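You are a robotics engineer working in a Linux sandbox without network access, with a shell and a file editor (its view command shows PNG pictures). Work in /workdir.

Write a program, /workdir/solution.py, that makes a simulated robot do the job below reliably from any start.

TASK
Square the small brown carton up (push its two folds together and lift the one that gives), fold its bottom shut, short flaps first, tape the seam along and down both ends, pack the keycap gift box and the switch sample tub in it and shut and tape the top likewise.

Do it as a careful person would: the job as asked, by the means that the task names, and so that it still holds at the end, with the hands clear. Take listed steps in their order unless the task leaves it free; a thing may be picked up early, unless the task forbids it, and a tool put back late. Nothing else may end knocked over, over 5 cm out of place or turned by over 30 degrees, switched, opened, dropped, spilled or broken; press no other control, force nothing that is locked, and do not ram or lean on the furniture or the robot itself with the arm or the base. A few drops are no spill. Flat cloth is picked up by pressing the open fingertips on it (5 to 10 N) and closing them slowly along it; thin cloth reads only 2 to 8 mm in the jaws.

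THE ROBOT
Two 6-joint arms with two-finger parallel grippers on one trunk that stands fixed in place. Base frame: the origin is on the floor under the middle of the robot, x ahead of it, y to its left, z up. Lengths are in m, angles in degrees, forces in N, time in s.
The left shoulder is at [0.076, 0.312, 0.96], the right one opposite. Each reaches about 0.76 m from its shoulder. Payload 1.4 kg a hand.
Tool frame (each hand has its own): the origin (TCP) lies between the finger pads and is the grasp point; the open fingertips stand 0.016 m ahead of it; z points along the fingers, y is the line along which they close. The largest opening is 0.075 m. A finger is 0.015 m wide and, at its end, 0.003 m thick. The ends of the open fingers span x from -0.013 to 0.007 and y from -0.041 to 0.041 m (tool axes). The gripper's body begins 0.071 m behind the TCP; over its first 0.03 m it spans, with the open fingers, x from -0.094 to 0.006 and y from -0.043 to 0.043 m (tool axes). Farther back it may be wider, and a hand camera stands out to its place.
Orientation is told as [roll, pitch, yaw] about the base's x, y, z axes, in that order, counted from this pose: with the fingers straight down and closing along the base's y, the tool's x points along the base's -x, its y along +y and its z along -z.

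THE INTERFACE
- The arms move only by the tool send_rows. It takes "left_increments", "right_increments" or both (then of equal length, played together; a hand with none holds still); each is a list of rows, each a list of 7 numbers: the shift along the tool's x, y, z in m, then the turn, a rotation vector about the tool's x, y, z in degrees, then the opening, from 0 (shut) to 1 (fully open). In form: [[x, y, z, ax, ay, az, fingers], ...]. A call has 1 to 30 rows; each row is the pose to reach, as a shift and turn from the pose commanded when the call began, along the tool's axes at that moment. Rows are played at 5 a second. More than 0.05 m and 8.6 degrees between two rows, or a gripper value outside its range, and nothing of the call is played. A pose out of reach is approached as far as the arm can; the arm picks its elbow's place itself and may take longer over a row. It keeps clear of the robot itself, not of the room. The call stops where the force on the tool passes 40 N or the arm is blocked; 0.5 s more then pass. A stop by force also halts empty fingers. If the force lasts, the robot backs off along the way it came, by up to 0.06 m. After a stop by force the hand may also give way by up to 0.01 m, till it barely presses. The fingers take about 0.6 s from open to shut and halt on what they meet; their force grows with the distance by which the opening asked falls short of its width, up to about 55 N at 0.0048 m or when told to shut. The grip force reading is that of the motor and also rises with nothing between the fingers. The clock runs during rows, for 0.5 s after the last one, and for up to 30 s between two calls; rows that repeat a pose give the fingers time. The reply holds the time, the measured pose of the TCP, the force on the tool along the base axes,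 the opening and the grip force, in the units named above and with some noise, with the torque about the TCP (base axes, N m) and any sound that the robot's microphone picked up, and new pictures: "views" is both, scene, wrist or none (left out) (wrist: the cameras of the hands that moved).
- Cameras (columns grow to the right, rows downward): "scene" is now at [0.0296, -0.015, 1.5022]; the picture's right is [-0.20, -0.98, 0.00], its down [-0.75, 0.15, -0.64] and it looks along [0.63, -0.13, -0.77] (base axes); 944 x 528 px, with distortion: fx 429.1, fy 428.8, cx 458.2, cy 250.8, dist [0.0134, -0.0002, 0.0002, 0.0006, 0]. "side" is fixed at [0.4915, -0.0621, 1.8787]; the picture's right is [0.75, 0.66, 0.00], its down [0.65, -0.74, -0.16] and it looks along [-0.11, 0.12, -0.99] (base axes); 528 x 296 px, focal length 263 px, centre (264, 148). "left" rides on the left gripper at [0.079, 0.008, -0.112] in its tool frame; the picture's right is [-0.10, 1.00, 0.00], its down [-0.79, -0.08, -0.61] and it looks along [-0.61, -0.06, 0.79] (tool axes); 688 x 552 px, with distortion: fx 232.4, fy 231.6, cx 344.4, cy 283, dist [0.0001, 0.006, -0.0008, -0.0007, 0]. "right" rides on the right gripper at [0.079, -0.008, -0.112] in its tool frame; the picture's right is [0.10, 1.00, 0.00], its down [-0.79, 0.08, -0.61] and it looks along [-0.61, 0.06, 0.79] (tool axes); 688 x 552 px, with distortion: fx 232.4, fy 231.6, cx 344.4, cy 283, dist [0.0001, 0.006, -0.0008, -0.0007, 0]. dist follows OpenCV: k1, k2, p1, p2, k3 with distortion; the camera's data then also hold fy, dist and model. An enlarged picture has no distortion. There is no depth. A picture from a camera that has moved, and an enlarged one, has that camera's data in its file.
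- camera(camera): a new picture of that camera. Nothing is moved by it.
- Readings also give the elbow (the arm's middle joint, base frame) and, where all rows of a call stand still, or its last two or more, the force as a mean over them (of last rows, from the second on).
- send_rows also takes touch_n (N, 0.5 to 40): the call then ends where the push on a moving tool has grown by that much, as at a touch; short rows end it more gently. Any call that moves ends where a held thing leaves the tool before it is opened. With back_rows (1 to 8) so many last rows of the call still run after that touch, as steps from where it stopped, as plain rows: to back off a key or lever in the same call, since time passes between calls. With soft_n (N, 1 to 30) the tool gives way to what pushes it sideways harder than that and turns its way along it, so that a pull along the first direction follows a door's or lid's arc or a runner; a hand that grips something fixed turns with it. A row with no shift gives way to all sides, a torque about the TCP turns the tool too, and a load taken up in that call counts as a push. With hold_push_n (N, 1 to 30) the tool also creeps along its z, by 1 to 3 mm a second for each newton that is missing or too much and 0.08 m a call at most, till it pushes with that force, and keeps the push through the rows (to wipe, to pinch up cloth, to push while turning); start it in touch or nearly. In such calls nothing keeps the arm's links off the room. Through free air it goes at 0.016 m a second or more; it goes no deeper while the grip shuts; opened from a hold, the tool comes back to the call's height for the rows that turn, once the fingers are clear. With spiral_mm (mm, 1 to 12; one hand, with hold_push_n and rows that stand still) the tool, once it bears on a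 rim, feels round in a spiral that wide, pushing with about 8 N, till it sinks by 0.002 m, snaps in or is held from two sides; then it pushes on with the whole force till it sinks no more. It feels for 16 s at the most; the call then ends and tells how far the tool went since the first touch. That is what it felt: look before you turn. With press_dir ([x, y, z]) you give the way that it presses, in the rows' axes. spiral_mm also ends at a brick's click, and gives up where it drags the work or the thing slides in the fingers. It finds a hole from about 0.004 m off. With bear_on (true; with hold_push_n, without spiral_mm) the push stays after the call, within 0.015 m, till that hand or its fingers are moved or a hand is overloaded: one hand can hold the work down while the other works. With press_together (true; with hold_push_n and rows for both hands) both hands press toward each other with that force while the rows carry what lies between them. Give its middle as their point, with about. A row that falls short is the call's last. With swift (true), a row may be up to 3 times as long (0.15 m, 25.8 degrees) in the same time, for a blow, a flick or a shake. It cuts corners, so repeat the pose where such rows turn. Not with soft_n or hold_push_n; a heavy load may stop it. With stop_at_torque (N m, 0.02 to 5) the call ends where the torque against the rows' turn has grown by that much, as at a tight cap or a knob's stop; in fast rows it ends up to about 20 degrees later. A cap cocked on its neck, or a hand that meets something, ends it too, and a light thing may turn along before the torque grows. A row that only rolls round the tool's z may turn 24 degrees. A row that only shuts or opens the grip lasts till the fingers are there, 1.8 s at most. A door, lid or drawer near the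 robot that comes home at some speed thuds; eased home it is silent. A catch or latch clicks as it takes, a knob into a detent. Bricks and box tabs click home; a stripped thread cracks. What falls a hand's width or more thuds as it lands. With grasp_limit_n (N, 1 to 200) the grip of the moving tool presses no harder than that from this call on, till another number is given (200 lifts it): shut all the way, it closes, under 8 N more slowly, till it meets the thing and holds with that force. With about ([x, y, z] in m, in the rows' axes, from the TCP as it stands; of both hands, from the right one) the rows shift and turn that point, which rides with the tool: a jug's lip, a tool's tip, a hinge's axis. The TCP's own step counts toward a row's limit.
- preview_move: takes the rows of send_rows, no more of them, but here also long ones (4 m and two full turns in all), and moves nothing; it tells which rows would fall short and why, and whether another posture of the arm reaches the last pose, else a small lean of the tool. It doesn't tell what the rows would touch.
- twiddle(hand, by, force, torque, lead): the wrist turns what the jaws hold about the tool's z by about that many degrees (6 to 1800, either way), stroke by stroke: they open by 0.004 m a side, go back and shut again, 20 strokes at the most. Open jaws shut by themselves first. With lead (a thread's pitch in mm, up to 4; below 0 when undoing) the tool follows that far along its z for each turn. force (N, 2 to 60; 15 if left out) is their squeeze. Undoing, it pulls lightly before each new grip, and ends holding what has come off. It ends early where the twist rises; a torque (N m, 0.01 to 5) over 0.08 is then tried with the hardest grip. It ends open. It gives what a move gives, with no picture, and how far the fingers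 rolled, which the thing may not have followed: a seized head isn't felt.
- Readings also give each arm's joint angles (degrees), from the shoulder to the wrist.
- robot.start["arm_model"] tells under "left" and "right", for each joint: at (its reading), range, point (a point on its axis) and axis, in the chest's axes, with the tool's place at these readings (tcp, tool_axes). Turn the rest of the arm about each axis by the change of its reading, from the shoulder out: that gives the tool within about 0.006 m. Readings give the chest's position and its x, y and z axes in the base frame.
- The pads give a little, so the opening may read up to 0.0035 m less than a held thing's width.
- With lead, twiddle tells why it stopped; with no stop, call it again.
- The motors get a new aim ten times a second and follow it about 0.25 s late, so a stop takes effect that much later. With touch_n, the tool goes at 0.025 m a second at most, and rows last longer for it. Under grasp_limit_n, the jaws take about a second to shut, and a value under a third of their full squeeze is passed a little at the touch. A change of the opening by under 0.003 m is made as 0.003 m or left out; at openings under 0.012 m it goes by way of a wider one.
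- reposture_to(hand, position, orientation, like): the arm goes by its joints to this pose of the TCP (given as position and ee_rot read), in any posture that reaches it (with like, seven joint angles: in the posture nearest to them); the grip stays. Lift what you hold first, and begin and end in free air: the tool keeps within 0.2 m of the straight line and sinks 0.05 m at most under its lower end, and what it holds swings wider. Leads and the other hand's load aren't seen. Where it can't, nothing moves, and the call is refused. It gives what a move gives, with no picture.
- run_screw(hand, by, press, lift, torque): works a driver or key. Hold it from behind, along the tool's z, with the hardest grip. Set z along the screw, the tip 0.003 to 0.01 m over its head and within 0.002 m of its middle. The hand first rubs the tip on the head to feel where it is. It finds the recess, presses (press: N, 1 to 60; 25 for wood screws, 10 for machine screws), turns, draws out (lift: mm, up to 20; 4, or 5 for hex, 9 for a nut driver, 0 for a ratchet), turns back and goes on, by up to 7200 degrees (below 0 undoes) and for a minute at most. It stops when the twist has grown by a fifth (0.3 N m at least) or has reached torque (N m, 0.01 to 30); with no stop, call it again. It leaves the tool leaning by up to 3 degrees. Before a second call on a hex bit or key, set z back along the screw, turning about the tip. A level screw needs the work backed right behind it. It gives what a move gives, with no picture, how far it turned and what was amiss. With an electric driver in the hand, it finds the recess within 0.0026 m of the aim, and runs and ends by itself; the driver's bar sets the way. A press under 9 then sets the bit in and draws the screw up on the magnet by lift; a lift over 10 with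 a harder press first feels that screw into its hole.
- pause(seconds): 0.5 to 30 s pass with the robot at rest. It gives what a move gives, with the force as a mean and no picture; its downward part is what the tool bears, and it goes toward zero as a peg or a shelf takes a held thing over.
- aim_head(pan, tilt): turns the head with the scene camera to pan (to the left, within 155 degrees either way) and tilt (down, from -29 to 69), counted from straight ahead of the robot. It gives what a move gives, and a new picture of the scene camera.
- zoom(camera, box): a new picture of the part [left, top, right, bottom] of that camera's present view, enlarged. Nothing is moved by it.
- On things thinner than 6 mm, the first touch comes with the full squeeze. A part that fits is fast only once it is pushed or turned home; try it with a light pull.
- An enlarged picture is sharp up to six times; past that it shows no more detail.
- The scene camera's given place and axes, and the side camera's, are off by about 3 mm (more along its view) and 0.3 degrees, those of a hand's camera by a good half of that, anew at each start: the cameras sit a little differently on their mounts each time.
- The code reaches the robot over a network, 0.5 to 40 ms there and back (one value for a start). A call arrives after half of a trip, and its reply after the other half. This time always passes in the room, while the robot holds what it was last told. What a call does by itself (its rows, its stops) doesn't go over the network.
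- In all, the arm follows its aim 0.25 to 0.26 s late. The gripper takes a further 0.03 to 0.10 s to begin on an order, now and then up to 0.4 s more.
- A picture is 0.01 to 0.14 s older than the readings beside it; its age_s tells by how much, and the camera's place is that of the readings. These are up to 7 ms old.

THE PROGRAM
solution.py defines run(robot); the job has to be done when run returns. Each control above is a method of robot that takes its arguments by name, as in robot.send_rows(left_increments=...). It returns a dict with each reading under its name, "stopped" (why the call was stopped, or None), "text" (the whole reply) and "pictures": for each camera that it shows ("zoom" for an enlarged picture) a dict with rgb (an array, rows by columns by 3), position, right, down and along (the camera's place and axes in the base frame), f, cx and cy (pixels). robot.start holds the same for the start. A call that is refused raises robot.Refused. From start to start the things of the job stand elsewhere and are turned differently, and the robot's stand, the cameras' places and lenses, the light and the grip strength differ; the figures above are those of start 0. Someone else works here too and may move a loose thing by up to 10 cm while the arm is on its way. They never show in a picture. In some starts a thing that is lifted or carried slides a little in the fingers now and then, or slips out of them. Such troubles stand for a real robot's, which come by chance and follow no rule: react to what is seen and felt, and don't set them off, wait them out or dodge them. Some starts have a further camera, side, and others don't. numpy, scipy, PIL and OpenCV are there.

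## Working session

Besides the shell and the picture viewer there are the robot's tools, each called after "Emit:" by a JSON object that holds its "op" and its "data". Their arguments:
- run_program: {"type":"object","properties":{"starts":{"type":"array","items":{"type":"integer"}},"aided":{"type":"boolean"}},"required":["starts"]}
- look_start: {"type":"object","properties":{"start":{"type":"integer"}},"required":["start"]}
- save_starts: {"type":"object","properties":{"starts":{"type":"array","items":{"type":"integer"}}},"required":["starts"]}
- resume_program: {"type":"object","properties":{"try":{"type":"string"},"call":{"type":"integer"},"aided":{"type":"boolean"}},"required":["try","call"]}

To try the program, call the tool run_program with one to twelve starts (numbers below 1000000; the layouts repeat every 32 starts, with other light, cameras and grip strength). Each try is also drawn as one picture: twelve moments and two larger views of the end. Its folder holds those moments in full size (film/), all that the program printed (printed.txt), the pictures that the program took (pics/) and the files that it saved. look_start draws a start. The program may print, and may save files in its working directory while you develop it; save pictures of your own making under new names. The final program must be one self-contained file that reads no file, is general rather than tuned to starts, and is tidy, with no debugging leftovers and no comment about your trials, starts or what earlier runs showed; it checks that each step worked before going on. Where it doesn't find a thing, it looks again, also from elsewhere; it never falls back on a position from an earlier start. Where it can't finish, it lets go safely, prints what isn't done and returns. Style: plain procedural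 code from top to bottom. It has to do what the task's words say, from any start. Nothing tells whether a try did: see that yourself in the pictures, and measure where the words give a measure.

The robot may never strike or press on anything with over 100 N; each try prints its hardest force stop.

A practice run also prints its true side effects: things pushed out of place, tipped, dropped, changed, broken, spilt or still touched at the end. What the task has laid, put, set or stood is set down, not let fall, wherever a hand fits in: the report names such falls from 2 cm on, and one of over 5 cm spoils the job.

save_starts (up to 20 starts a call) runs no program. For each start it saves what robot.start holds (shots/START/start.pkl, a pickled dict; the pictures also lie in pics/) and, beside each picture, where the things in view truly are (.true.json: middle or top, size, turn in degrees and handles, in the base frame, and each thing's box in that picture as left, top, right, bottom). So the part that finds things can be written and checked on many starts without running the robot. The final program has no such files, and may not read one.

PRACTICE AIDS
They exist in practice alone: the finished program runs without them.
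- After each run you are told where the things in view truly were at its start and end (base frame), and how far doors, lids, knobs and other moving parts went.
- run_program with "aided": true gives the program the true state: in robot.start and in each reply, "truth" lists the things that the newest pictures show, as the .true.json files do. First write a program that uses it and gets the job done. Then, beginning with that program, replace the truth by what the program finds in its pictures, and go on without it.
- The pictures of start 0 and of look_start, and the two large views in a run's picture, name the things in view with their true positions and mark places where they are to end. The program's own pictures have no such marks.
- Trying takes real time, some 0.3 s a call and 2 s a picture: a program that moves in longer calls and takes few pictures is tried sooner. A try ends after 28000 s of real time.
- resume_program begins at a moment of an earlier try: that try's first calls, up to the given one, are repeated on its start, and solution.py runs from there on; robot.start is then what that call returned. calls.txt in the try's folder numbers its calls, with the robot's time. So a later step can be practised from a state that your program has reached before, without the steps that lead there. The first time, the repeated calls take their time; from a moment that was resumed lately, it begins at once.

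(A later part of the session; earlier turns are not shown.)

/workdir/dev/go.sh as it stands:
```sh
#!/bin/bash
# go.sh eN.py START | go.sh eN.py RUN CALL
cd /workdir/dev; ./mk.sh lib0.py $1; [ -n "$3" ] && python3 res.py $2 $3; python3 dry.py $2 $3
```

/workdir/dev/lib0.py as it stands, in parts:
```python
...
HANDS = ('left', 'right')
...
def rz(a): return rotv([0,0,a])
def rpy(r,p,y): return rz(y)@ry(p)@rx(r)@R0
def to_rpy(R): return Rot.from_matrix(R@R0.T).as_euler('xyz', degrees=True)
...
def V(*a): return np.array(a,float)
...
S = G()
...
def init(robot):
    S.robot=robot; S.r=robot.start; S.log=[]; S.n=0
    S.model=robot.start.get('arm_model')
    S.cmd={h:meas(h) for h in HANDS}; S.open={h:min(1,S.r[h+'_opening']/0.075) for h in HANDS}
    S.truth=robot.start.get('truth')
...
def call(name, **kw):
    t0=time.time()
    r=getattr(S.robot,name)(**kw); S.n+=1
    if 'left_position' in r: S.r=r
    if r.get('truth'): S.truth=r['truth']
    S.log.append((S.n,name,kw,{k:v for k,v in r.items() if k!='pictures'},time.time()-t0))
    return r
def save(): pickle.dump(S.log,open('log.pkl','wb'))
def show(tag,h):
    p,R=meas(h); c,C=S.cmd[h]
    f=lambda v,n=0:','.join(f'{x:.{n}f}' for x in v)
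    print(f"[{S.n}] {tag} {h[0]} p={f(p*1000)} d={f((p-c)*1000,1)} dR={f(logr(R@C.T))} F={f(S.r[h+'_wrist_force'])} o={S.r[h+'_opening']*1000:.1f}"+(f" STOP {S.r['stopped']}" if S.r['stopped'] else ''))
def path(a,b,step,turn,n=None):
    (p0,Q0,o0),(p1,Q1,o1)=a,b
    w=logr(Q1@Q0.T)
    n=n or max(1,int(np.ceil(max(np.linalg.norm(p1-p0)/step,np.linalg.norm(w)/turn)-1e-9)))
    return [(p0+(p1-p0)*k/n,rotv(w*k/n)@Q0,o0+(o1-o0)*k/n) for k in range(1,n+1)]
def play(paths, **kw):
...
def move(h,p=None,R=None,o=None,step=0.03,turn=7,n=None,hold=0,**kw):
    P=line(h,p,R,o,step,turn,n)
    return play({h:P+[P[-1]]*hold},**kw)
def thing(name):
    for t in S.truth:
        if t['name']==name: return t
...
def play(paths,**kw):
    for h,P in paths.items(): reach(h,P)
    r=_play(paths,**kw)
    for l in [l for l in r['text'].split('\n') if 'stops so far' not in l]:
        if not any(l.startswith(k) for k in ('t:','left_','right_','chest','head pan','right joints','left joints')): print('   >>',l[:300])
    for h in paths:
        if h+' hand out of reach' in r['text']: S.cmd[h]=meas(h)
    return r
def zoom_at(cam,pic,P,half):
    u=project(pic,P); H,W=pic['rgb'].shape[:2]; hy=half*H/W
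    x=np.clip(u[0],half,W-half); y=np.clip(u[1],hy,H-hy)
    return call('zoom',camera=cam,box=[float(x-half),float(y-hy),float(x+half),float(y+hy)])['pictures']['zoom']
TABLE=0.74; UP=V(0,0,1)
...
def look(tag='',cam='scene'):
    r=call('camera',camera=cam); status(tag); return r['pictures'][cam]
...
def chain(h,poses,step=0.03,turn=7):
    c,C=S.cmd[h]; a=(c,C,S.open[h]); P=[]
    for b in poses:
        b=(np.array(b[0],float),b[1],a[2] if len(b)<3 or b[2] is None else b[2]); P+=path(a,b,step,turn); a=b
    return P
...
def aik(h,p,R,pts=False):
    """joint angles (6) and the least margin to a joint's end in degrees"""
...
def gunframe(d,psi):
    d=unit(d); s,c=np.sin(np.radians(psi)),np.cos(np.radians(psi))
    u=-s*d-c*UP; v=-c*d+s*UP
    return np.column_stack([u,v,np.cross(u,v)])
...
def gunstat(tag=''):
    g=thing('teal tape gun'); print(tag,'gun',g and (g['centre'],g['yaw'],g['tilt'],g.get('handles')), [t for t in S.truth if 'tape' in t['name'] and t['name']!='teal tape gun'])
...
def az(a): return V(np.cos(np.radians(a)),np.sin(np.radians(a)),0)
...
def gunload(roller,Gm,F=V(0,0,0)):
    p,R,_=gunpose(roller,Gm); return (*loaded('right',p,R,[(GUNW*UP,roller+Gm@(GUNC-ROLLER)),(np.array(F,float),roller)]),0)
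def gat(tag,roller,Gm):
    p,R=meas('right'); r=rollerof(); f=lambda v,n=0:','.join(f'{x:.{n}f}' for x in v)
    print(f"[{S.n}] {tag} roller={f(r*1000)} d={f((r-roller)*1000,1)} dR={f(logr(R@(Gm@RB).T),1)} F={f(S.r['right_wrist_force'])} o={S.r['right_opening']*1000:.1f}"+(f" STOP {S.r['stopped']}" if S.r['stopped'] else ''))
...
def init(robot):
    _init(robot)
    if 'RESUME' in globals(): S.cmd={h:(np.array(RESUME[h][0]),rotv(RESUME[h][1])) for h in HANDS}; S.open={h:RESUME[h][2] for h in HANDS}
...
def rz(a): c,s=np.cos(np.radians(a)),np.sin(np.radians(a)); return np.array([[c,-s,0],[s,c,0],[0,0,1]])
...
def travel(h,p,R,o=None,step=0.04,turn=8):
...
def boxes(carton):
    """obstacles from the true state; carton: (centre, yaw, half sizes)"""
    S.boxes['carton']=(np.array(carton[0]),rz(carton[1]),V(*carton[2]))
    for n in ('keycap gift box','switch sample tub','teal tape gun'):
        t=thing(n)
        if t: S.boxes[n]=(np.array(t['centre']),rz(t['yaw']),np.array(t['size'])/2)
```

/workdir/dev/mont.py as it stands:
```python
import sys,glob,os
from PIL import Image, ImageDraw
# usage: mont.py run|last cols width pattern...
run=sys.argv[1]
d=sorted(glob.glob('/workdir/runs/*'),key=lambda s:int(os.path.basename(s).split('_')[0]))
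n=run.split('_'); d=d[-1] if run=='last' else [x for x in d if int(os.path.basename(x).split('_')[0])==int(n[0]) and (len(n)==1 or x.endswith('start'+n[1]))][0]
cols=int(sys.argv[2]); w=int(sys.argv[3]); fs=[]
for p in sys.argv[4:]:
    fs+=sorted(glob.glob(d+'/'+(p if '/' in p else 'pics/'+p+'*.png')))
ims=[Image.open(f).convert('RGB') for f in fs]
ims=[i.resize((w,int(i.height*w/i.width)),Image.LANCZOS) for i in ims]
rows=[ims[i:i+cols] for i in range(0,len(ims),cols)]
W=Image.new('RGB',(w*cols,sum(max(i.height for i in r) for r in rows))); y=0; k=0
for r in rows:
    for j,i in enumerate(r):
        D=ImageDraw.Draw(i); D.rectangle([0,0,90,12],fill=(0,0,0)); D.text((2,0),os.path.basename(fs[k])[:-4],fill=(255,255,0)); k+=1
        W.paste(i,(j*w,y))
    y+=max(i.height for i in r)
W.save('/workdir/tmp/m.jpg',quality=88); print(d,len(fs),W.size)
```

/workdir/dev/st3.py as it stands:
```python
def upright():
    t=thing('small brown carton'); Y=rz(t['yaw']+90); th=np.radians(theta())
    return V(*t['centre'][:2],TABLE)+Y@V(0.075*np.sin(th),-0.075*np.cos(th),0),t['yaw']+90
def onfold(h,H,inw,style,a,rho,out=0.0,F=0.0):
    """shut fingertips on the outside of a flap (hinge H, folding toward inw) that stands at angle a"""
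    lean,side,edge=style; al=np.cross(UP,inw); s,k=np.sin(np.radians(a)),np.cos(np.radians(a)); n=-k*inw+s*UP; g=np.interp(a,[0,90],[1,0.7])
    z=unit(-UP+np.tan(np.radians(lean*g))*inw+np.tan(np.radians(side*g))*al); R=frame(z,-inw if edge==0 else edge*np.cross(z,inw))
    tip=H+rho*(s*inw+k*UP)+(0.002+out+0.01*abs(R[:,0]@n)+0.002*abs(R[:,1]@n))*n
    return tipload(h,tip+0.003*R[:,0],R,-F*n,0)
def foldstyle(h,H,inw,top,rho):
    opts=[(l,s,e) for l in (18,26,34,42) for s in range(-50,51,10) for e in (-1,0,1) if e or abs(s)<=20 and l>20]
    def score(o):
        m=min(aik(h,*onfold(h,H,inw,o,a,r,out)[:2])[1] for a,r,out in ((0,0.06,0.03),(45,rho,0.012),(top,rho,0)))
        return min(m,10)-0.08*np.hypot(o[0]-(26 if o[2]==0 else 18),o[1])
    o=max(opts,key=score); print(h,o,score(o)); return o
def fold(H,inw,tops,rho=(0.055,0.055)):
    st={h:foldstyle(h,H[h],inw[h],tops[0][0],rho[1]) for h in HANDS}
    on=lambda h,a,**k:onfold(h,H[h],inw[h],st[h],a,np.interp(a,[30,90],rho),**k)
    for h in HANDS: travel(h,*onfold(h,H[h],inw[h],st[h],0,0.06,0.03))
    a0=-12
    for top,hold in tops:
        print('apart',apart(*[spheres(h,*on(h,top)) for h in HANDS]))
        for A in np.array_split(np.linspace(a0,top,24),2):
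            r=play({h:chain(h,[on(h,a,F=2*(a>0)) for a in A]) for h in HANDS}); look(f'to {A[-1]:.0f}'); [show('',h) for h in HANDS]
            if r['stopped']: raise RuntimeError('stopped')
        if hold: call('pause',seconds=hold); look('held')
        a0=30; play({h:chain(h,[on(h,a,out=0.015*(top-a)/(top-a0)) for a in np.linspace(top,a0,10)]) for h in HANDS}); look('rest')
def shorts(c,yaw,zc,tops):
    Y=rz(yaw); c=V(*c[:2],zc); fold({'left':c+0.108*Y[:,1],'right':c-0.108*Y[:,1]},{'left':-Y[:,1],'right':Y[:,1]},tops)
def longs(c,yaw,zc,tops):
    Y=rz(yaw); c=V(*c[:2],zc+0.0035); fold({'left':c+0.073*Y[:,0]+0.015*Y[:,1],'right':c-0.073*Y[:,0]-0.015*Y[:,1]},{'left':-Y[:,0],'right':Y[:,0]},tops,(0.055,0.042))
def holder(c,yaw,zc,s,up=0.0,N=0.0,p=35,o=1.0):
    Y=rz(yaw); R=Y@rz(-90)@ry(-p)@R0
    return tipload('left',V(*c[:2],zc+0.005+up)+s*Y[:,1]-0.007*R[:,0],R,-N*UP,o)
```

```bash
cd /workdir/dev
python3 - <<'E'
s=open('st3.py').read()
s=s.replace("np.radians(lean*g)","np.radians(lean*np.interp(a,[0,90,150],[1,0.7,0.5]))")
s=s.replace("def fold(H,inw,tops,rho=(0.055,0.055)):","def fold(H,inw,tops,rho=(0.055,0.055),a0=-12,st=None):")
s=s.replace("    st={h:foldstyle","    st=st or {h:foldstyle")
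s=s.replace("    for h in HANDS: travel(h,*onfold(h,H[h],inw[h],st[h],0,0.06,0.03))\n    a0=-12\n","    if a0<0:\n        for h in HANDS: travel(h,*onfold(h,H[h],inw[h],st[h],0,0.06,0.03))\n")
s=s.replace("F=2*(a>0)","F=np.interp(a,[0,10,150],[0,1.5,3.5])")
s=s.replace("a0=30; play","a0=max(30,top-100); play")
s=s.replace("def shorts(c,yaw,zc,tops):","def shorts(c,yaw,zc,tops,**k):").replace("{'left':-Y[:,1],'right':Y[:,1]},tops)","{'left':-Y[:,1],'right':Y[:,1]},tops,**k)")
open('st3.py','w').write(s)
E
cat > e7.py <<'E'
def run(robot):
    init(robot)
    try:
        look(); c,yaw=upright(); boxes((c+0.125*UP,yaw,(0.08,0.115,0.127))); print(c,yaw); zc=TABLE+0.176
        shorts(c+rz(yaw)@V(0.005,0,0),yaw,zc,((150,0),(150,10),(150,20)),a0=50,st={'left':(32,0,0),'right':(18,-40,-1)})
        c,yaw=upright()
        play({h:chain(h,[(S.cmd[h][0]-0.05*S.cmd[h][1][:,2],S.cmd[h][1])]) for h in HANDS})
        travel('right',V(0.3,-0.35,1.02),rpy(0,-15,0))
        longs(c,yaw,zc,((90,0),))
        if thing('small brown carton back bottom flap')['now']<25 and 'Fake' not in str(type(robot)): return
        c,yaw=upright(); boxes((c+0.115*UP,yaw,(0.075,0.11,0.115)))
        play({h:chain(h,[(S.cmd[h][0]-0.04*S.cmd[h][1][:,2],S.cmd[h][1])]) for h in HANDS})
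        travel('right',V(0.3,-0.35,1.02),rpy(0,-15,0))
        travel('left',*holder(c,yaw,zc,0.07,0.065)); look('over')
        move('left',*holder(c,yaw,zc,0.07,0.0,5),step=0.006); look('held'); show('','left')
        move('left',*holder(c,yaw,zc,0.07,0.0,12),step=0.006); pic=look('held'); show('','left'); zoom_at('scene',pic,c+0.176*UP,110); look('','left')
    finally:
        save()
E
cat > /tmp/t.py <<'E'
import sys; sys.path.insert(0,'/workdir/dev')
from lib0 import *
exec(open('/workdir/dev/st3.py').read())
Y=rz(47); c=V(0.457,-0.013,0.916)
for h,sg in (('left',1),('right',-1)):
    o=foldstyle(h,c+sg*0.108*Y[:,1],-sg*Y[:,1],150,0.055)
for st in ((18,-40,-1),(18,-40,1),(18,40,1),(18,40,-1)):
    p,R,_=onfold('right',c-0.108*Y[:,1],Y[:,1],st,50,0.055); print(st,to_rpy(R),aik('right',p,R))
E
python3 /tmp/t.py
```

```text
left (18, 0, -1) 10.0
right (18, -40, -1) 6.8
(18, -40, -1) [ 12.6187 -33.3333  47.    ] (array([ 20.8322,  37.9545,  59.6937,  57.0783,  64.3704, -24.1207]), np.float64(30.921692979745835))
(18, -40, 1) [ -12.6187   33.3333 -133.    ] (array([ 16.5472,  24.1171,  91.0696,  41.4889,  62.6063, 151.515 ]), np.float64(-33.51500887526416))
(18, 40, 1) [ -12.6187  -33.3333 -133.    ] (array([ 26.3638,  68.1918,  16.0162, 131.1646,  89.1144, 162.8731]), np.float64(-44.87308324943626))
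(18, 40, -1) [12.6187 33.3333 47.    ] (array([ 28.5055,  73.5634,  16.0162, 125.7471,  87.8752, -15.3795]), np.float64(-37.74708784779314))
```

```bash
cd /workdir/dev; cat e7.py | head -8; ./go.sh "st1.py st2.py st3.py e7.py" 42_18 64
```

```text
def run(robot):
    init(robot)
    try:
        look(); c,yaw=upright(); boxes((c+0.125*UP,yaw,(0.08,0.115,0.127))); print(c,yaw); zc=TABLE+0.176
        shorts(c+rz(yaw)@V(0.005,0,0),yaw,zc,((150,0),(150,10),(150,20)),a0=50,st={'left':(32,0,0),'right':(18,-40,-1)})
        c,yaw=upright()
        play({h:chain(h,[(S.cmd[h][0]-0.05*S.cmd[h][1][:,2],S.cmd[h][1])]) for h in HANDS})
        travel('right',V(0.3,-0.35,1.02),rpy(0,-15,0))
dry ok 43 calls 49 s; margins {'left': 8, 'right': 13}
```

Emit:
{"op": "resume_program", "data": {"try": "042_start18", "call": 64, "aided": true}}

```text
start 18: the program ran to its end; ended at 232 s after 43 calls; force stops 0; side effects: parcel carton back bottom is still touched; parcel carton front bottom is still touched; picture: runs/044_start18/film.png
truly, at the start (base frame, m): small brown carton middle [0.476, -0.118, 0.742], turned -89.0 degrees; keycap gift box middle [0.51, 0.196, 0.758], turned -162.0 degrees; small brown carton inside top [0.431, -0.119, 0.818], turned -89.0 degrees; switch sample tub middle [0.338, 0.175, 0.761], turned 173.0 degrees; small brown carton front bottom flap middle [0.387, -0.119, 0.742], turned to 0.0 degrees (shut 90.0, open 0.0); small brown carton left bottom flap middle [0.39, -0.084, 0.748], turned to 0.0 degrees (shut 90.0, open 0.0); small brown carton back bottom flap middle [0.389, -0.269, 0.751], turned to 0.0 degrees (shut 90.0, open 0.0); small brown carton left wall middle [0.475, -0.083, 0.748], turned to 2.0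 degrees (shut 90.0, open 0.0); small brown carton back wall middle [0.478, -0.268, 0.751], turned to 178.0 degrees (shut 90.0, open 0.0); small brown carton left top flap middle [0.56, -0.082, 0.748], turned to 0.0 degrees (shut 90.0, open 0.0); small brown carton front top flap middle [0.565, -0.117, 0.742], turned to 0.0 degrees (shut 90.0, open 0.0); small brown carton back top flap middle [0.567, -0.267, 0.751], turned to 0.0 degrees (shut 90.0, open 0.0); folded green t-shirt middle [0.436, 0.514, 0.77], turned -89.0 degrees; folded green t-shirt middle [0.433, 0.505, 0.75], turned -91.0 degrees; macro pad leaflet middle [0.721, -0.2, 0.873], turned 90.0 degrees; teal tape gun middle [0.554, -0.506, 0.769], turned 3.0 degrees
truly, at the end (base frame, m): small brown carton middle [0.406, -0.071, 0.866], turned -42.0 degrees; keycap gift box middle [0.51, 0.204, 0.758], turned -167.0 degrees; small brown carton inside top [0.457, -0.014, 0.911], turned -42.0 degrees; switch sample tub middle [0.338, 0.175, 0.761], turned 173.0 degrees; small brown carton left bottom flap middle [0.402, 0.036, 0.908], turned to 97.4 degrees (shut 90.0, open 0.0); small brown carton front bottom flap middle [0.431, -0.043, 0.922], turned to 82.4 degrees (shut 90.0, open 0.0); small brown carton left wall middle [0.375, 0.061, 0.866], turned to 89.8 degrees (shut 90.0, open 0.0); small brown carton back bottom flap middle [0.484, 0.015, 0.922], turned to 82.4 degrees (shut 90.0, open 0.0); small brown carton back wall middle [0.509, 0.043, 0.866], turned to 90.2 degrees (shut 90.0, open 0.0); small brown carton right bottom flap middle [0.512, -0.063, 0.914], turned to 89.2 degrees (shut 90.0, open 0.0); small brown carton left top flap middle [0.375, 0.061, 0.782], turned to -0.0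 degrees (shut 90.0, open 0.0); small brown carton front top flap middle [0.406, -0.071, 0.778], turned to 0.3 degrees (shut 90.0, open 0.0); small brown carton back top flap middle [0.509, 0.042, 0.778], turned to 0.9 degrees (shut 90.0, open 0.0); small brown carton right wall middle [0.54, -0.089, 0.866], turned to 89.8 degrees (shut 90.0, open 0.0); small brown carton right top flap middle [0.54, -0.089, 0.782], turned to -0.0 degrees (shut 90.0, open 0.0); teal tape gun middle [0.554, -0.506, 0.769], turned 3.0 degrees
truly, parts that move: small brown carton front bottom flap turns from 90 (shut) to 0 (open) degrees: 0 at the start, 0 to 82.6 on the way, 82.4 at the end; small brown carton left bottom flap turns from 90 (shut) to 0 (open) degrees: 0 at the start, 0 to 160 on the way, 97.4 at the end; small brown carton back bottom flap turns from 90 (shut) to 0 (open) degrees: 0 at the start, -0.9 to 82.4 on the way, 82.4 at the end; small brown carton left wall turns from 90 (shut) to 0 (open) degrees: 2 at the start, 2 to 89.8 on the way, 89.8 at the end; small brown carton back wall turns from 90 (shut) to 0 (open) degrees: 178 at the start, 90.2 to 178 on the way, 90.2 at the end; small brown carton left top flap turns from 90 (shut) to 0 (open) degrees: 0 at the start, 0 to 0 on the way, -0 at the end; small brown carton front top flap turns from 90 (shut) to 0 (open) degrees: 0 at the start, -0.3 to 0.3 on the way, 0.3 at the end; small brown carton back top flap turns from 90 (shut) to 0 (open) degrees: 0 at the start, 0 to 1.7 on the way, 0.9 at the end
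423
[9] to 98 C=404,-65,866 y-43 t90 Kbf=-0.9 Fbf=1.4 Lbf=96.1 Rbf=99.7 Ktf=1.6 Kw=92.0 Lw=88.0 Rw=88.0
[9]  l p=412,36,926 d=2.5,-1.5,1.5 dR=-1,-1,-0 F=-2,1,0 o=0.2
[9]  r p=491,-57,923 d=-1.1,1.6,0.1 dR=0,1,-0 F=1,1,3 o=0.0
[11] to 150 C=406,-67,869 y-43 t90 Kbf=-0.9 Fbf=1.1 Lbf=157.5 Rbf=136.9 Ktf=1.7 Kw=92.1 Lw=87.9 Rw=87.9
[11]  l p=397,50,886 d=10.2,-8.0,1.5 dR=-2,-2,-0 F=-1,0,0 o=0.2
[11]  r p=509,-72,890 d=-9.9,6.8,8.4 dR=2,2,-0 F=-4,3,14 o=0.0
[13] held C=406,-67,869 y-43 t90 Kbf=-0.9 Fbf=1.3 Lbf=158.2 Rbf=137.0 Ktf=1.7 Kw=92.1 Lw=87.9 Rw=87.9
[15] rest C=403,-64,866 y-43 t90 Kbf=-0.9 Fbf=1.4 Lbf=96.0 Rbf=82.8 Ktf=1.6 Kw=92.6 Lw=87.4 Rw=87.4
apart 0.05332102970116423
[17] to 98 C=403,-64,866 y-43 t90 Kbf=-0.9 Fbf=1.4 Lbf=96.8 Rbf=98.8 Ktf=1.6 Kw=92.6 Lw=87.4 Rw=87.4
[17]  l p=411,38,926 d=1.1,0.7,1.6 dR=-0,0,0 F=3,-2,1 o=0.2
[17]  r p=491,-58,924 d=-1.4,0.6,1.2 dR=0,0,0 F=-5,-2,-1 o=0.0
[19] to 150 C=405,-67,869 y-43 t90 Kbf=-0.9 Fbf=1.0 Lbf=160.0 Rbf=137.4 Ktf=1.7 Kw=92.6 Lw=87.4 Rw=87.4
[19]  l p=395,51,886 d=8.5,-6.8,2.0 dR=-2,-2,0 F=-1,0,1 o=0.2
[19]  r p=510,-71,890 d=-9.5,7.1,8.4 dR=2,2,-0 F=-6,1,13 o=0.0
[21] held C=406,-67,869 y-43 t90 Kbf=-0.9 Fbf=1.2 Lbf=160.0 Rbf=137.7 Ktf=1.7 Kw=92.6 Lw=87.4 Rw=87.4
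[23] rest C=403,-65,866 y-43 t90 Kbf=-0.9 Fbf=1.4 Lbf=97.5 Rbf=83.4 Ktf=1.5 Kw=92.6 Lw=87.4 Rw=87.4
left (18, 30, 1) 7.6
right (18, 0, -1) 10.0
apart 0.02490403041303511
[29] to 37 C=404,-69,866 y-42 t90 Kbf=15.9 Fbf=19.0 Lbf=97.5 Rbf=83.9 Ktf=1.3 Kw=91.3 Lw=88.7 Rw=88.7
[29]  l p=483,52,981 d=16.7,13.5,3.6 dR=3,-5,1 F=4,6,6 o=0.0
[29]  r p=419,-67,977 d=-19.8,-14.5,-2.9 dR=-3,4,1 F=-4,-6,5 o=0.0
[31] to 90 C=405,-70,866 y-43 t90 Kbf=79.7 Fbf=82.6 Lbf=97.5 Rbf=89.2 Ktf=1.4 Kw=90.3 Lw=89.7 Rw=89.7
[31]  l p=465,29,941 d=4.3,-2.1,6.2 dR=-1,-1,-0 F=-2,3,6 o=0.2
[31]  r p=437,-47,939 d=-3.0,2.1,5.6 dR=1,0,1 F=2,0,8 o=0.0
[33] rest C=406,-70,866 y-42 t90 Kbf=39.1 Fbf=40.5 Lbf=97.5 Rbf=86.3 Ktf=1.4 Kw=90.4 Lw=89.6 Rw=89.6
[37] over C=406,-70,866 y-42 t90 Kbf=39.1 Fbf=40.5 Lbf=97.5 Rbf=86.3 Ktf=1.4 Kw=90.4 Lw=89.6 Rw=89.6
[39] held C=406,-71,866 y-42 t90 Kbf=76.2 Fbf=75.7 Lbf=97.4 Rbf=88.8 Ktf=0.9 Kw=90.2 Lw=89.8 Rw=89.8
[39]  l p=404,34,941 d=13.4,-9.4,14.1 dR=-3,-4,0 F=-4,3,11 o=74.8
[41] held C=406,-71,866 y-42 t90 Kbf=82.4 Fbf=82.4 Lbf=97.4 Rbf=89.2 Ktf=0.9 Kw=90.2 Lw=89.8 Rw=89.8
[41]  l p=402,36,935 d=28.0,-21.3,22.3 dR=-6,-7,-0 F=1,-0,15 o=74.4
[43]  C=406,-71,866 y-42 t90 Kbf=82.4 Fbf=82.4 Lbf=97.4 Rbf=89.2 Ktf=0.9 Kw=90.2 Lw=89.8 Rw=89.8
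```

```bash
cd /workdir/dev
cat e5.py; cat e6.py | head -40; python3 mont.py 44 2 600 '*zoom' '*left'; tail -2 ../runs/044_start18/calls.txt
```

```text
def run(robot):
    init(robot)
    try:
        g=thing('teal tape gun'); Gm=rz(g['yaw']); c=np.array(g['centre']); p=c+Gm@V(-0.07,-0.0175,-0.003); R=Gm@rpy(0,-20,0)
        t=thing('small brown carton'); cc=np.array(t['centre']); cc[2]=TABLE; Y=rz(t['yaw']+90); ex=Y@V(0,-1,0); ez=Y@V(1,0,0)
        RL=Y@rpy(-35,-15,0); l=cc-0.085*ex
        both(chain('left',[(tcp(l+0.15*UP,RL),RL,0),(tcp(l+0.02*UP,RL),RL,0),(tcp(l+0.001*UP,RL),RL,0)]),chain('right',[(p+0.12*UP,R,0.6),(p+0.03*UP,R,0.6),(p,R,0.6)]))
        move('right',o=0,hold=3); show('grip','right')
        piv=c+Gm@ROLL; T=55
        play({'right':chain('right',[(piv+rz(a)@(p-piv)+0.003*UP,rz(a)@R) for a in np.linspace(0,T,12)]+[(piv+rz(T)@(p-piv),rz(T)@R)])}); show('turned','right')
        move('right',o=0.6,hold=2); p1,R1=S.cmd['right']
        G2=rz(T)@Gm; c2=piv-G2@ROLL; p2=c2+G2@GRIPB; R2=G2@RB
        Rm=G2@rpy(0,0,-90)
        move('right',p1+0.09*UP); P=jchain('right',[(p2+0.09*UP,R2)]); print(min(x[0][2] for x in P)); play({'right':P})
        pic=call('aim_head',pan=-25,tilt=52)['pictures']['scene']; gunstat(); print('expected',c2,g['yaw']+T)
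        play({'right':chain('right',[(p2+0.03*UP,R2),(p2,R2)],0.015)})
        move('right',o=0,hold=3,views='wrist'); show('gripB','right')
        move('right',p2+0.15*UP,step=0.015,hold=3,views='both'); show('lift','right'); gunstat()
        r0=cc+0.20*ex+V(0,0,0.0122+0.012); Gu=gunframe(-ex,10)
        play({'right':jchain('right',[gunpose(r0+0.05*UP,Gu)],0.02,4)},views='both'); show('up','right'); gunstat()
    finally:
        save()
def run(robot):
    init(robot)
    try:
        cc=V(0.408,-0.038,TABLE); Y=rz(-5); ex=Y@V(0,-1,0); ez=Y@V(1,0,0)
        r0=cc+0.22*ex+V(0,0,0.0122+0.012); Gu=gunframe(-ex,10)
        s=call('camera',camera='left')['pictures']['left']
        move('right',*gunload(r0+0.01*UP,Gu),step=0.005,hold=2); gat('hover',r0+0.01*UP,Gu)
        for f in (2,6,10):
            move('right',*gunload(r0,Gu,-f*UP),step=0.004,hold=2); gat(f'f {f}',r0,Gu)
        zoom_at('left',s,r0,58)
        for x in (0.01,0.05,0.12,0.21):
            r1=r0-x*ex-x*0.018*UP
            r=move('right',*gunload(r1,Gu,-10*UP),step=0.005); gat(f's {x}',r1,Gu)
        zoom_at('left',s,r0-0.15*ex,200)
        r1=r0+0.05*UP-0.20*ex
        r=move('right',*gunload(r1,Gu),step=0.005); gat('air',r1,Gu); gunstat()
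        zoom_at('left',s,r0-0.15*ex,200)
        s=call('camera',camera='side')['pictures']['side']; zoom_at('side',s,r0-0.08*ex,50)
    finally:
        save()
/workdir/runs/044_start18 2 (1200, 481)
106 232.4 s zoom
107 232.4 s camera
```

View /workdir/tmp/m.jpg

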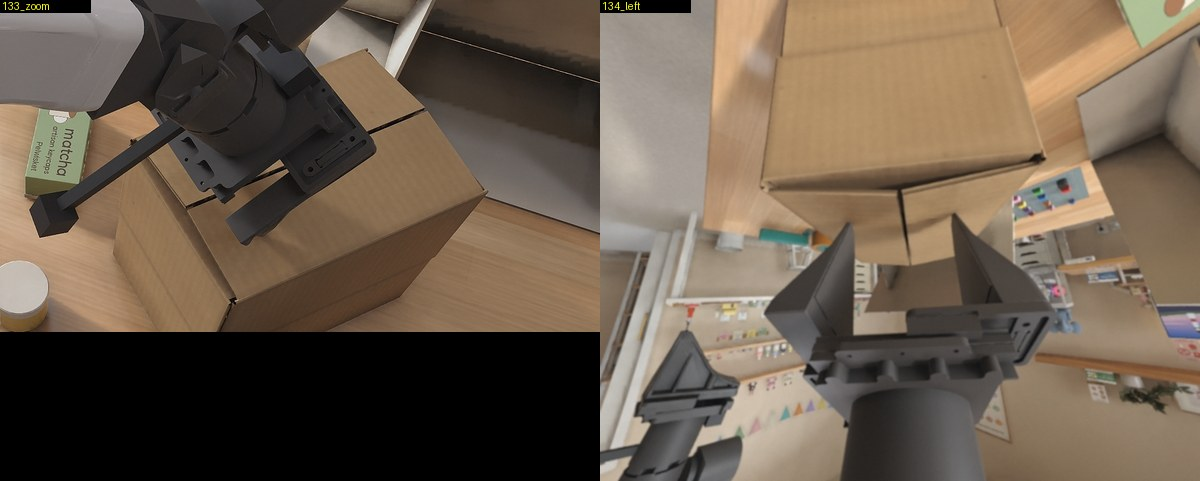

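```bash
cd /workdir; ls runs/01[2-9]*/pics/*zoom*.png runs/00*/pics/*zoom*.png | tr '\n' ' '; ls tmp; cat dev/off.py
```

```text
runs/003_start0/pics/001_zoom.png runs/003_start0/pics/002_zoom.png runs/003_start0/pics/003_zoom.png runs/003_start0/pics/004_zoom.png runs/004_start0/pics/003_zoom.png runs/004_start0/pics/007_zoom.png runs/004_start0/pics/014_zoom.png runs/005_start3/pics/003_zoom.png runs/005_start3/pics/004_zoom.png runs/005_start3/pics/006_zoom.png runs/005_start3/pics/008_zoom.png runs/005_start3/pics/011_zoom.png runs/005_start3/pics/014_zoom.png runs/007_start3/pics/006_zoom.png runs/007_start3/pics/009_zoom.png runs/007_start3/pics/013_zoom.png runs/007_start3/pics/015_zoom.png runs/008_start3/pics/006_zoom.png runs/008_start3/pics/007_zoom.png runs/009_start3/pics/008_zoom.png runs/016_start3/pics/026_zoom.png runs/016_start3/pics/033_zoom.png runs/016_start3/pics/036_zoom.png runs/017_start3/pics/039_zoom.png runs/017_start3/pics/041_zoom.png runs/017_start3/pics/043_zoom.png runs/018_start3/pics/026_zoom.png runs/018_start3/pics/032_zoom.png runs/018_start3/pics/035_zoom.png runs/018_start3/pics/037_zoom.png runs/019_start3/pics/026_zoom.png runs/019_start3/pics/033_zoom.png log.pkl
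m.jpg
m0.jpg
m1.jpg
m2.jpg
m3.jpg
from lib0 import *
st=pickle.load(open('/workdir/shots/0/start.pkl','rb')); M=st['arm_model']
import glob,os
def rundir(n):
    d=sorted(glob.glob('/workdir/runs/*'),key=lambda s:int(os.path.basename(s).split('_')[0]))
    if n=='last': return d[-1]
    n=str(n).split('_'); return [x for x in d if int(os.path.basename(x).split('_')[0])==int(n[0]) and (len(n)==1 or x.endswith('start'+n[1]))][0]
def pic(n,name): return loadpic(rundir(n)+'/pics/'+name)
def rect(p,o,a,b,ra,rb,res=0.0005,grid=0.02):
    A=np.arange(ra[0],ra[1],res); B=np.arange(rb[1],rb[0],-res)
    P=np.array(o)+A[None,:,None]*np.array(a)+B[:,None,None]*np.array(b)
    u=project(p,P).astype(np.float32)
    im=cv2.remap(p['rgb'],u[...,0],u[...,1],cv2.INTER_LINEAR)
    if grid:
        ov=im.copy()
        for x in np.arange(np.ceil(ra[0]/grid)*grid,ra[1],grid):
            c=int((x-ra[0])/res); cv2.line(ov,(c,0),(c,len(B)),(255,255,255),1); cv2.putText(im,f'{x*1000:.0f}',(c+2,10),0,0.35,(255,255,0)); cv2.putText(ov,f'{x*1000:.0f}',(c+2,10),0,0.35,(255,255,0))
        for y in np.arange(np.ceil(rb[0]/grid)*grid,rb[1],grid):
            c=int((rb[1]-y)/res); cv2.line(ov,(0,c),(len(A),c),(255,255,255),1); cv2.putText(im,f'{y*1000:.0f}',(0,c-2),0,0.35,(255,255,0)); cv2.putText(ov,f'{y*1000:.0f}',(0,c-2),0,0.35,(255,255,0))
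        im=cv2.addWeighted(im,0.75,ov,0.25,0)
    return im
def out(im): cv2.imwrite('/workdir/tmp/m.jpg',im[:,:,::-1],[1,90])
```

```bash
cd /workdir/dev; python3 - <<'E'
from PIL import Image
import glob
fs=glob.glob('/workdir/runs/004_start0/pics/*right.png')[:2]+['/workdir/runs/003_start0/pics/002_zoom.png','/workdir/runs/016_start3/pics/026_zoom.png']
print(fs)
ims=[Image.open(f).convert('RGB') for f in fs]; ims=[i.resize((int(i.width*400/i.height),400)) for i in ims]
W=Image.new('RGB',(1300,800)); x=y=0
for i in ims:
    if x+i.width>1300: x=0;y+=400
    W.paste(i,(x,y)); x+=i.width
W.save('/workdir/tmp/m.jpg',quality=88)
E
```

```text
['/workdir/runs/004_start0/pics/000_right.png', '/workdir/runs/004_start0/pics/002_right.png', '/workdir/runs/003_start0/pics/002_zoom.png', '/workdir/runs/016_start3/pics/026_zoom.png']
```

View /workdir/tmp/m.jpg

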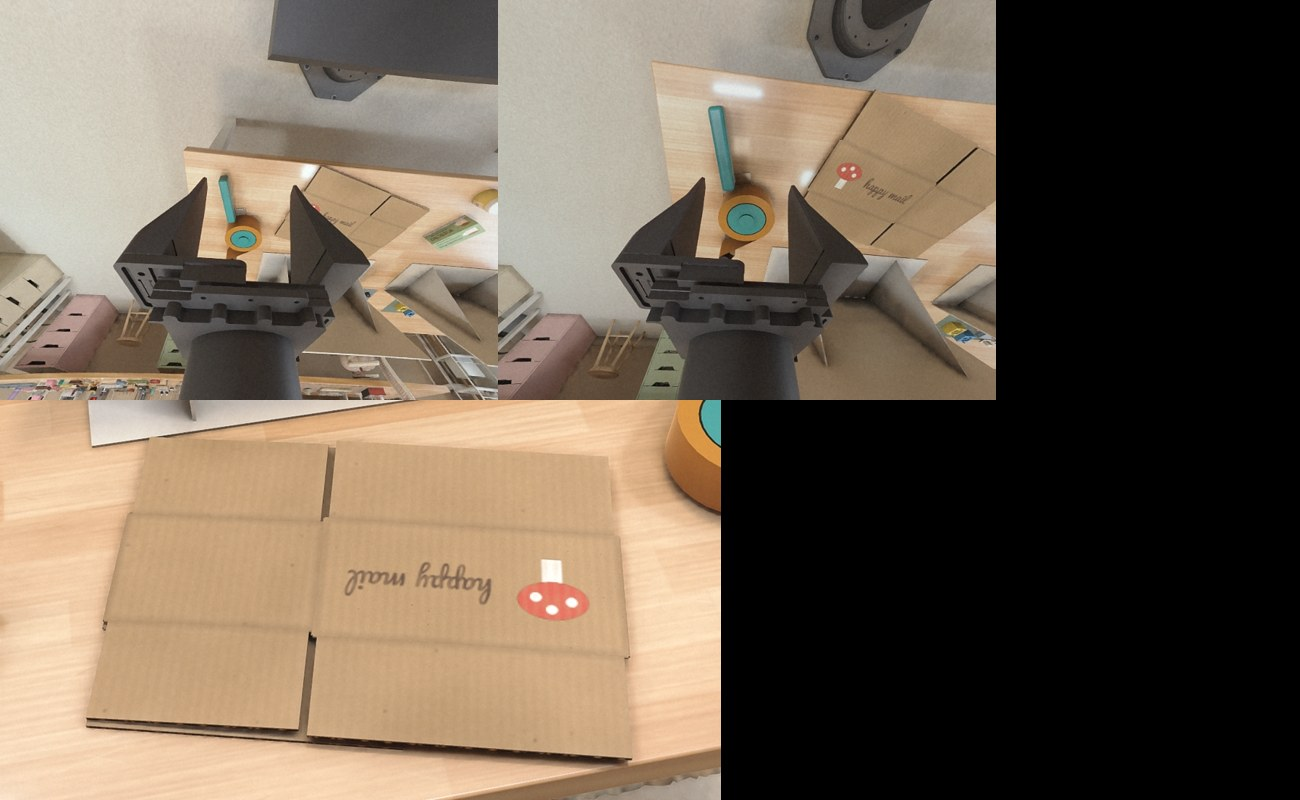

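```bash
cd /workdir/dev; cat > st4.py <<'E'
def gunspheres():
    L=[(0.142,-0.05,n,0.013) for n in (-0.018,0.018)]+[(0.036+0.03*np.cos(a),0.009+0.03*np.sin(a),0,0.027) for a in np.arange(0,6.2,1.05)]+[(u,-0.0175,0,0.015) for u in (-0.14,-0.1)]
    return [(*(RB.T@(V(*l[:3])-GRIPB)),l[3]) for l in L]
def takegun():
    g=thing('teal tape gun'); Gm=rz(g['yaw']); c=np.array(g['centre']); p=c+Gm@V(-0.07,-0.0175,-0.003); R=Gm@rpy(0,-20,0); piv=c+Gm@ROLL
    T=max(range(20,91,5),key=lambda T:min(10,min(aik('right',piv+rz(T)@Gm@(GRIPB-ROLL)+z*UP,rz(T)@Gm@RB)[1] for z in (0,0.09)))-0.01*T); print('turn',T)
    travel('right',p+0.06*UP,R,0.6); move('right',p,step=0.02); move('right',o=0,grasp_limit_n=200); show('grip','right')
    play({'right':chain('right',[(piv+rz(a)@(p-piv)+0.003*UP,rz(a)@R) for a in np.linspace(0,T,12)]+[(piv+rz(T)@(p-piv),rz(T)@R)])})
    move('right',o=0.6); p1,R1=S.cmd['right']; G2=rz(T)@Gm; c2=piv-G2@ROLL; p2=c2+G2@GRIPB; R2=G2@RB
    move('right',p1+0.07*UP); S.boxes['teal tape gun']=(c2,G2,V(0.155,0.063,0.029)); travel('right',p2+0.07*UP,R2)
    pic=call('aim_head',pan=-25,tilt=52)['pictures']['scene']; gunstat(); print('expected',c2,g['yaw']+T)
    move('right',p2,step=0.015); move('right',o=0); show('gripB','right')
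    move('right',p2+0.08*UP,step=0.015); show('lift','right'); S.boxes.pop('teal tape gun'); S.load['right']=gunspheres()
def tapept(c,d,top,s,gap=0.0):
    """roller's middle and the pressing direction after s along the way: 0 at the top of the first end"""
    r=0.012+gap; q=0.012*np.pi/2; L=0.227; A=V(*c[:2],top)-L/2*d; B=A+L*d
    a=np.clip(s/q,0,1)*90+np.clip((s-q-L)/q,0,1)*90; n=np.cos(np.radians(a))*d-np.sin(np.radians(a))*UP
    return A+min(s,0)*UP+np.clip(s-q,0,L)*d-max(s-2*q-L,0)*UP-r*n,n
def roll(c,d,top,s,psi,F,gap=0.0):
    r,n=tapept(c,d,top,s,gap); return gunload(r,gunframe(d,psi),F*n)
E
cat > e7.py <<'E'
def run(robot):
    init(robot)
    try:
        look(); c,yaw=upright(); boxes((c+0.09*UP,yaw,(0.078,0.113,0.092))); print(c,yaw); zc=TABLE+0.176; d=az(yaw+90); top=0.92
        move('left',*holder(c,yaw,zc,0.07,0.0,12,o=0.5),n=4); move('left',*holder(c,yaw,zc,0.07,-0.004,16,o=0.5),n=4); look('held'); show('','left')
        takegun()
        travel('right',*roll(c,d,top,-0.06,-10,0,0.025),step=0.025,turn=5); call('aim_head',pan=-11,tilt=50); gat('hover',tapept(c,d,top,-0.06,0.025)[0],gunframe(d,-10)); gunstat()
        pic=look(); zoom_at('scene',pic,tapept(c,d,top,0)[0],110); look('','right')
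    finally:
        save()
E
./go.sh "st1.py st2.py st3.py st4.py e7.py" 44_18 107
```

```text
turn 35
[7] grip r p=483,-527,765 d=-1.9,0.2,-0.8 dR=0,-0,-0 F=0,-0,-0 o=0.0
UNREACH right 1 3 [ 0.5223 -0.5813  0.8127] [ -0. -20.  38.] [-33.  78.  16.  79.  71. -70.]

    with contextlib.redirect_stdout(buf): runpy.run_path('/workdir/solution.py')['run'](f)
  File "/workdir/solution.py", line 443, in run
  File "/workdir/solution.py", line 427, in takegun
  File "/workdir/solution.py", line 88, in move
  File "/workdir/solution.py", line 122, in play
  File "/workdir/solution.py", line 173, in reach
 RuntimeError('unreachable')
```

```bash
cd /workdir/dev; sed -i "s/R=Gm@rpy(0,-20,0); piv/R=Gm@rpy(0,-28,0); piv/; s/move('right',p1+0.07\*UP); S.boxes/move('right',p1-0.07*R1[:,2]); S.boxes/" st4.py; ./go.sh "st1.py st2.py st3.py st4.py e7.py" 44_18 107
```

```text
dry ok 21 calls 31 s; margins {'left': 58, 'right': 9}
```

Emit:
{"op": "resume_program", "data": {"try": "044_start18", "call": 107, "aided": true}}

```text
start 18: the program ran to its end; ended at 270 s after 21 calls; force stops 0; side effects: parcel carton back bottom is still touched; parcel carton front bottom is still touched; parcel gun is still touched; picture: runs/045_start18/film.png
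truly, at the start (base frame, m): small brown carton middle [0.476, -0.118, 0.742], turned -89.0 degrees; keycap gift box middle [0.51, 0.196, 0.758], turned -162.0 degrees; small brown carton inside top [0.431, -0.119, 0.818], turned -89.0 degrees; switch sample tub middle [0.338, 0.175, 0.761], turned 173.0 degrees; small brown carton front bottom flap middle [0.387, -0.119, 0.742], turned to 0.0 degrees (shut 90.0, open 0.0); small brown carton left bottom flap middle [0.39, -0.084, 0.748], turned to 0.0 degrees (shut 90.0, open 0.0); small brown carton back bottom flap middle [0.389, -0.269, 0.751], turned to 0.0 degrees (shut 90.0, open 0.0); small brown carton left wall middle [0.475, -0.083, 0.748], turned to 2.0 degrees (shut 90.0, open 0.0); small brown carton back wall middle [0.478, -0.268, 0.751], turned to 178.0 degrees (shut 90.0, open 0.0); small brown carton left top flap middle [0.56, -0.082, 0.748], turned to 0.0 degrees (shut 90.0, open 0.0); small brown carton front top flap middle [0.565, -0.117, 0.742], turned to 0.0 degrees (shut 90.0, open 0.0); small brown carton back top flap middle [0.567, -0.267, 0.751], turned to 0.0 degrees (shut 90.0, open 0.0); folded green t-shirt middle [0.436, 0.514, 0.77], turned -89.0 degrees; folded green t-shirt middle [0.433, 0.505, 0.75], turned -91.0 degrees; macro pad leaflet middle [0.721, -0.2, 0.873], turned 90.0 degrees; teal tape gun middle [0.554, -0.506, 0.769], turned 3.0 degrees
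truly, at the end (base frame, m): small brown carton middle [0.406, -0.07, 0.866], turned -42.0 degrees; keycap gift box middle [0.51, 0.204, 0.758], turned -167.0 degrees; small brown carton inside top [0.457, -0.013, 0.911], turned -42.0 degrees; switch sample tub middle [0.338, 0.175, 0.761], turned 173.0 degrees; small brown carton left bottom flap middle [0.402, 0.036, 0.908], turned to 97.4 degrees (shut 90.0, open 0.0); teal tape gun middle [0.617, -0.167, 0.992], turned 135.0 degrees; small brown carton left wall middle [0.374, 0.061, 0.866], turned to 89.4 degrees (shut 90.0, open 0.0); small brown carton front bottom flap middle [0.431, -0.042, 0.917], turned to 90.4 degrees (shut 90.0, open 0.0); small brown carton back bottom flap middle [0.484, 0.015, 0.917], turned to 90.4 degrees (shut 90.0, open 0.0); small brown carton back wall middle [0.509, 0.043, 0.866], turned to 90.6 degrees (shut 90.0, open 0.0); small brown carton right bottom flap middle [0.513, -0.062, 0.912], turned to 91.6 degrees (shut 90.0, open 0.0); small brown carton left top flap middle [0.374, 0.061, 0.782], turned to -0.0 degrees (shut 90.0, open 0.0); small brown carton front top flap middle [0.406, -0.07, 0.778], turned to 0.4 degrees (shut 90.0, open 0.0); small brown carton back top flap middle [0.509, 0.043, 0.778], turned to 1.0 degrees (shut 90.0, open 0.0); small brown carton right wall middle [0.541, -0.088, 0.866], turned to 89.4 degrees (shut 90.0, open 0.0); small brown carton right top flap middle [0.541, -0.088, 0.782], turned to -0.0 degrees (shut 90.0, open 0.0)
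truly, parts that move: small brown carton front bottom flap turns from 90 (shut) to 0 (open) degrees: 0 at the start, 0 to 90.4 on the way, 90.4 at the end; small brown carton left bottom flap turns from 90 (shut) to 0 (open) degrees: 0 at the start, 0 to 160 on the way, 97.4 at the end; small brown carton back bottom flap turns from 90 (shut) to 0 (open) degrees: 0 at the start, -0.9 to 90.4 on the way, 90.4 at the end; small brown carton left wall turns from 90 (shut) to 0 (open) degrees: 2 at the start, 2 to 89.8 on the way, 89.4 at the end; small brown carton back wall turns from 90 (shut) to 0 (open) degrees: 178 at the start, 90.2 to 178 on the way, 90.6 at the end; small brown carton left top flap turns from 90 (shut) to 0 (open) degrees: 0 at the start, 0 to 0 on the way, -0 at the end; small brown carton front top flap turns from 90 (shut) to 0 (open) degrees: 0 at the start, -0.3 to 0.4 on the way, 0.4 at the end; small brown carton back top flap turns from 90 (shut) to 0 (open) degrees: 0 at the start, 0 to 1.7 on the way, 1 at the end
[1]  C=406,-71,866 y-42 t90 Kbf=82.4 Fbf=82.4 Lbf=97.4 Rbf=89.2 Ktf=0.9 Kw=90.2 Lw=89.8 Rw=89.8
[ 0.4564 -0.0154  0.74  ] 48.0
[4] held C=406,-70,866 y-42 t90 Kbf=90.3 Fbf=90.3 Lbf=97.4 Rbf=90.0 Ktf=1.0 Kw=90.6 Lw=89.4 Rw=89.4
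[4]  l p=397,38,927 d=32.7,-26.3,25.1 dR=-7,-9,-0 F=0,-1,18 o=38.4
turn 35
[7] grip r p=486,-528,767 d=0.9,-1.4,1.1 dR=-1,-0,0 F=-2,0,2 o=21.8
 gun ([0.567, -0.526, 0.769], 34.0, 0, [[0.499, -0.592, 0.769]]) []
expected [ 0.5667 -0.5244  0.769 ] 38.0
[14] gripB r p=543,-565,769 d=1.1,0.8,-0.1 dR=-0,-0,0 F=-4,3,0 o=21.8
[15] lift r p=537,-569,840 d=-5.3,-2.9,-8.8 dR=-1,2,-0 F=-2,3,-5 o=21.8
[18] hover roller=571,-116,861 d=2.6,-0.1,1.4 dR=-0.1,-0.3,-0.4 F=4,0,-4 o=21.8
 gun ([0.617, -0.167, 0.992], 135.0, 90, [[0.625, -0.175, 1.087]]) []
[19]  C=406,-70,866 y-42 t90 Kbf=90.4 Fbf=90.4 Lbf=97.4 Rbf=91.6 Ktf=1.0 Kw=90.6 Lw=89.4 Rw=89.4
[21]  C=406,-70,866 y-42 t90 Kbf=90.4 Fbf=90.4 Lbf=97.4 Rbf=91.6 Ktf=1.0 Kw=90.6 Lw=89.4 Rw=89.4
```

```bash
cd /workdir/dev; ls ../runs/045_start18/pics | grep png; python3 mont.py 45 2 650 '*zoom' '*right' 'film/11*' '14[0-9]_scene'
```

```text
137_left.png
138_scene.png
141_scene.png
150_scene.png
157_scene.png
158_scene.png
159_zoom.png
160_right.png
/workdir/runs/045_start18 4 (1300, 927)
```

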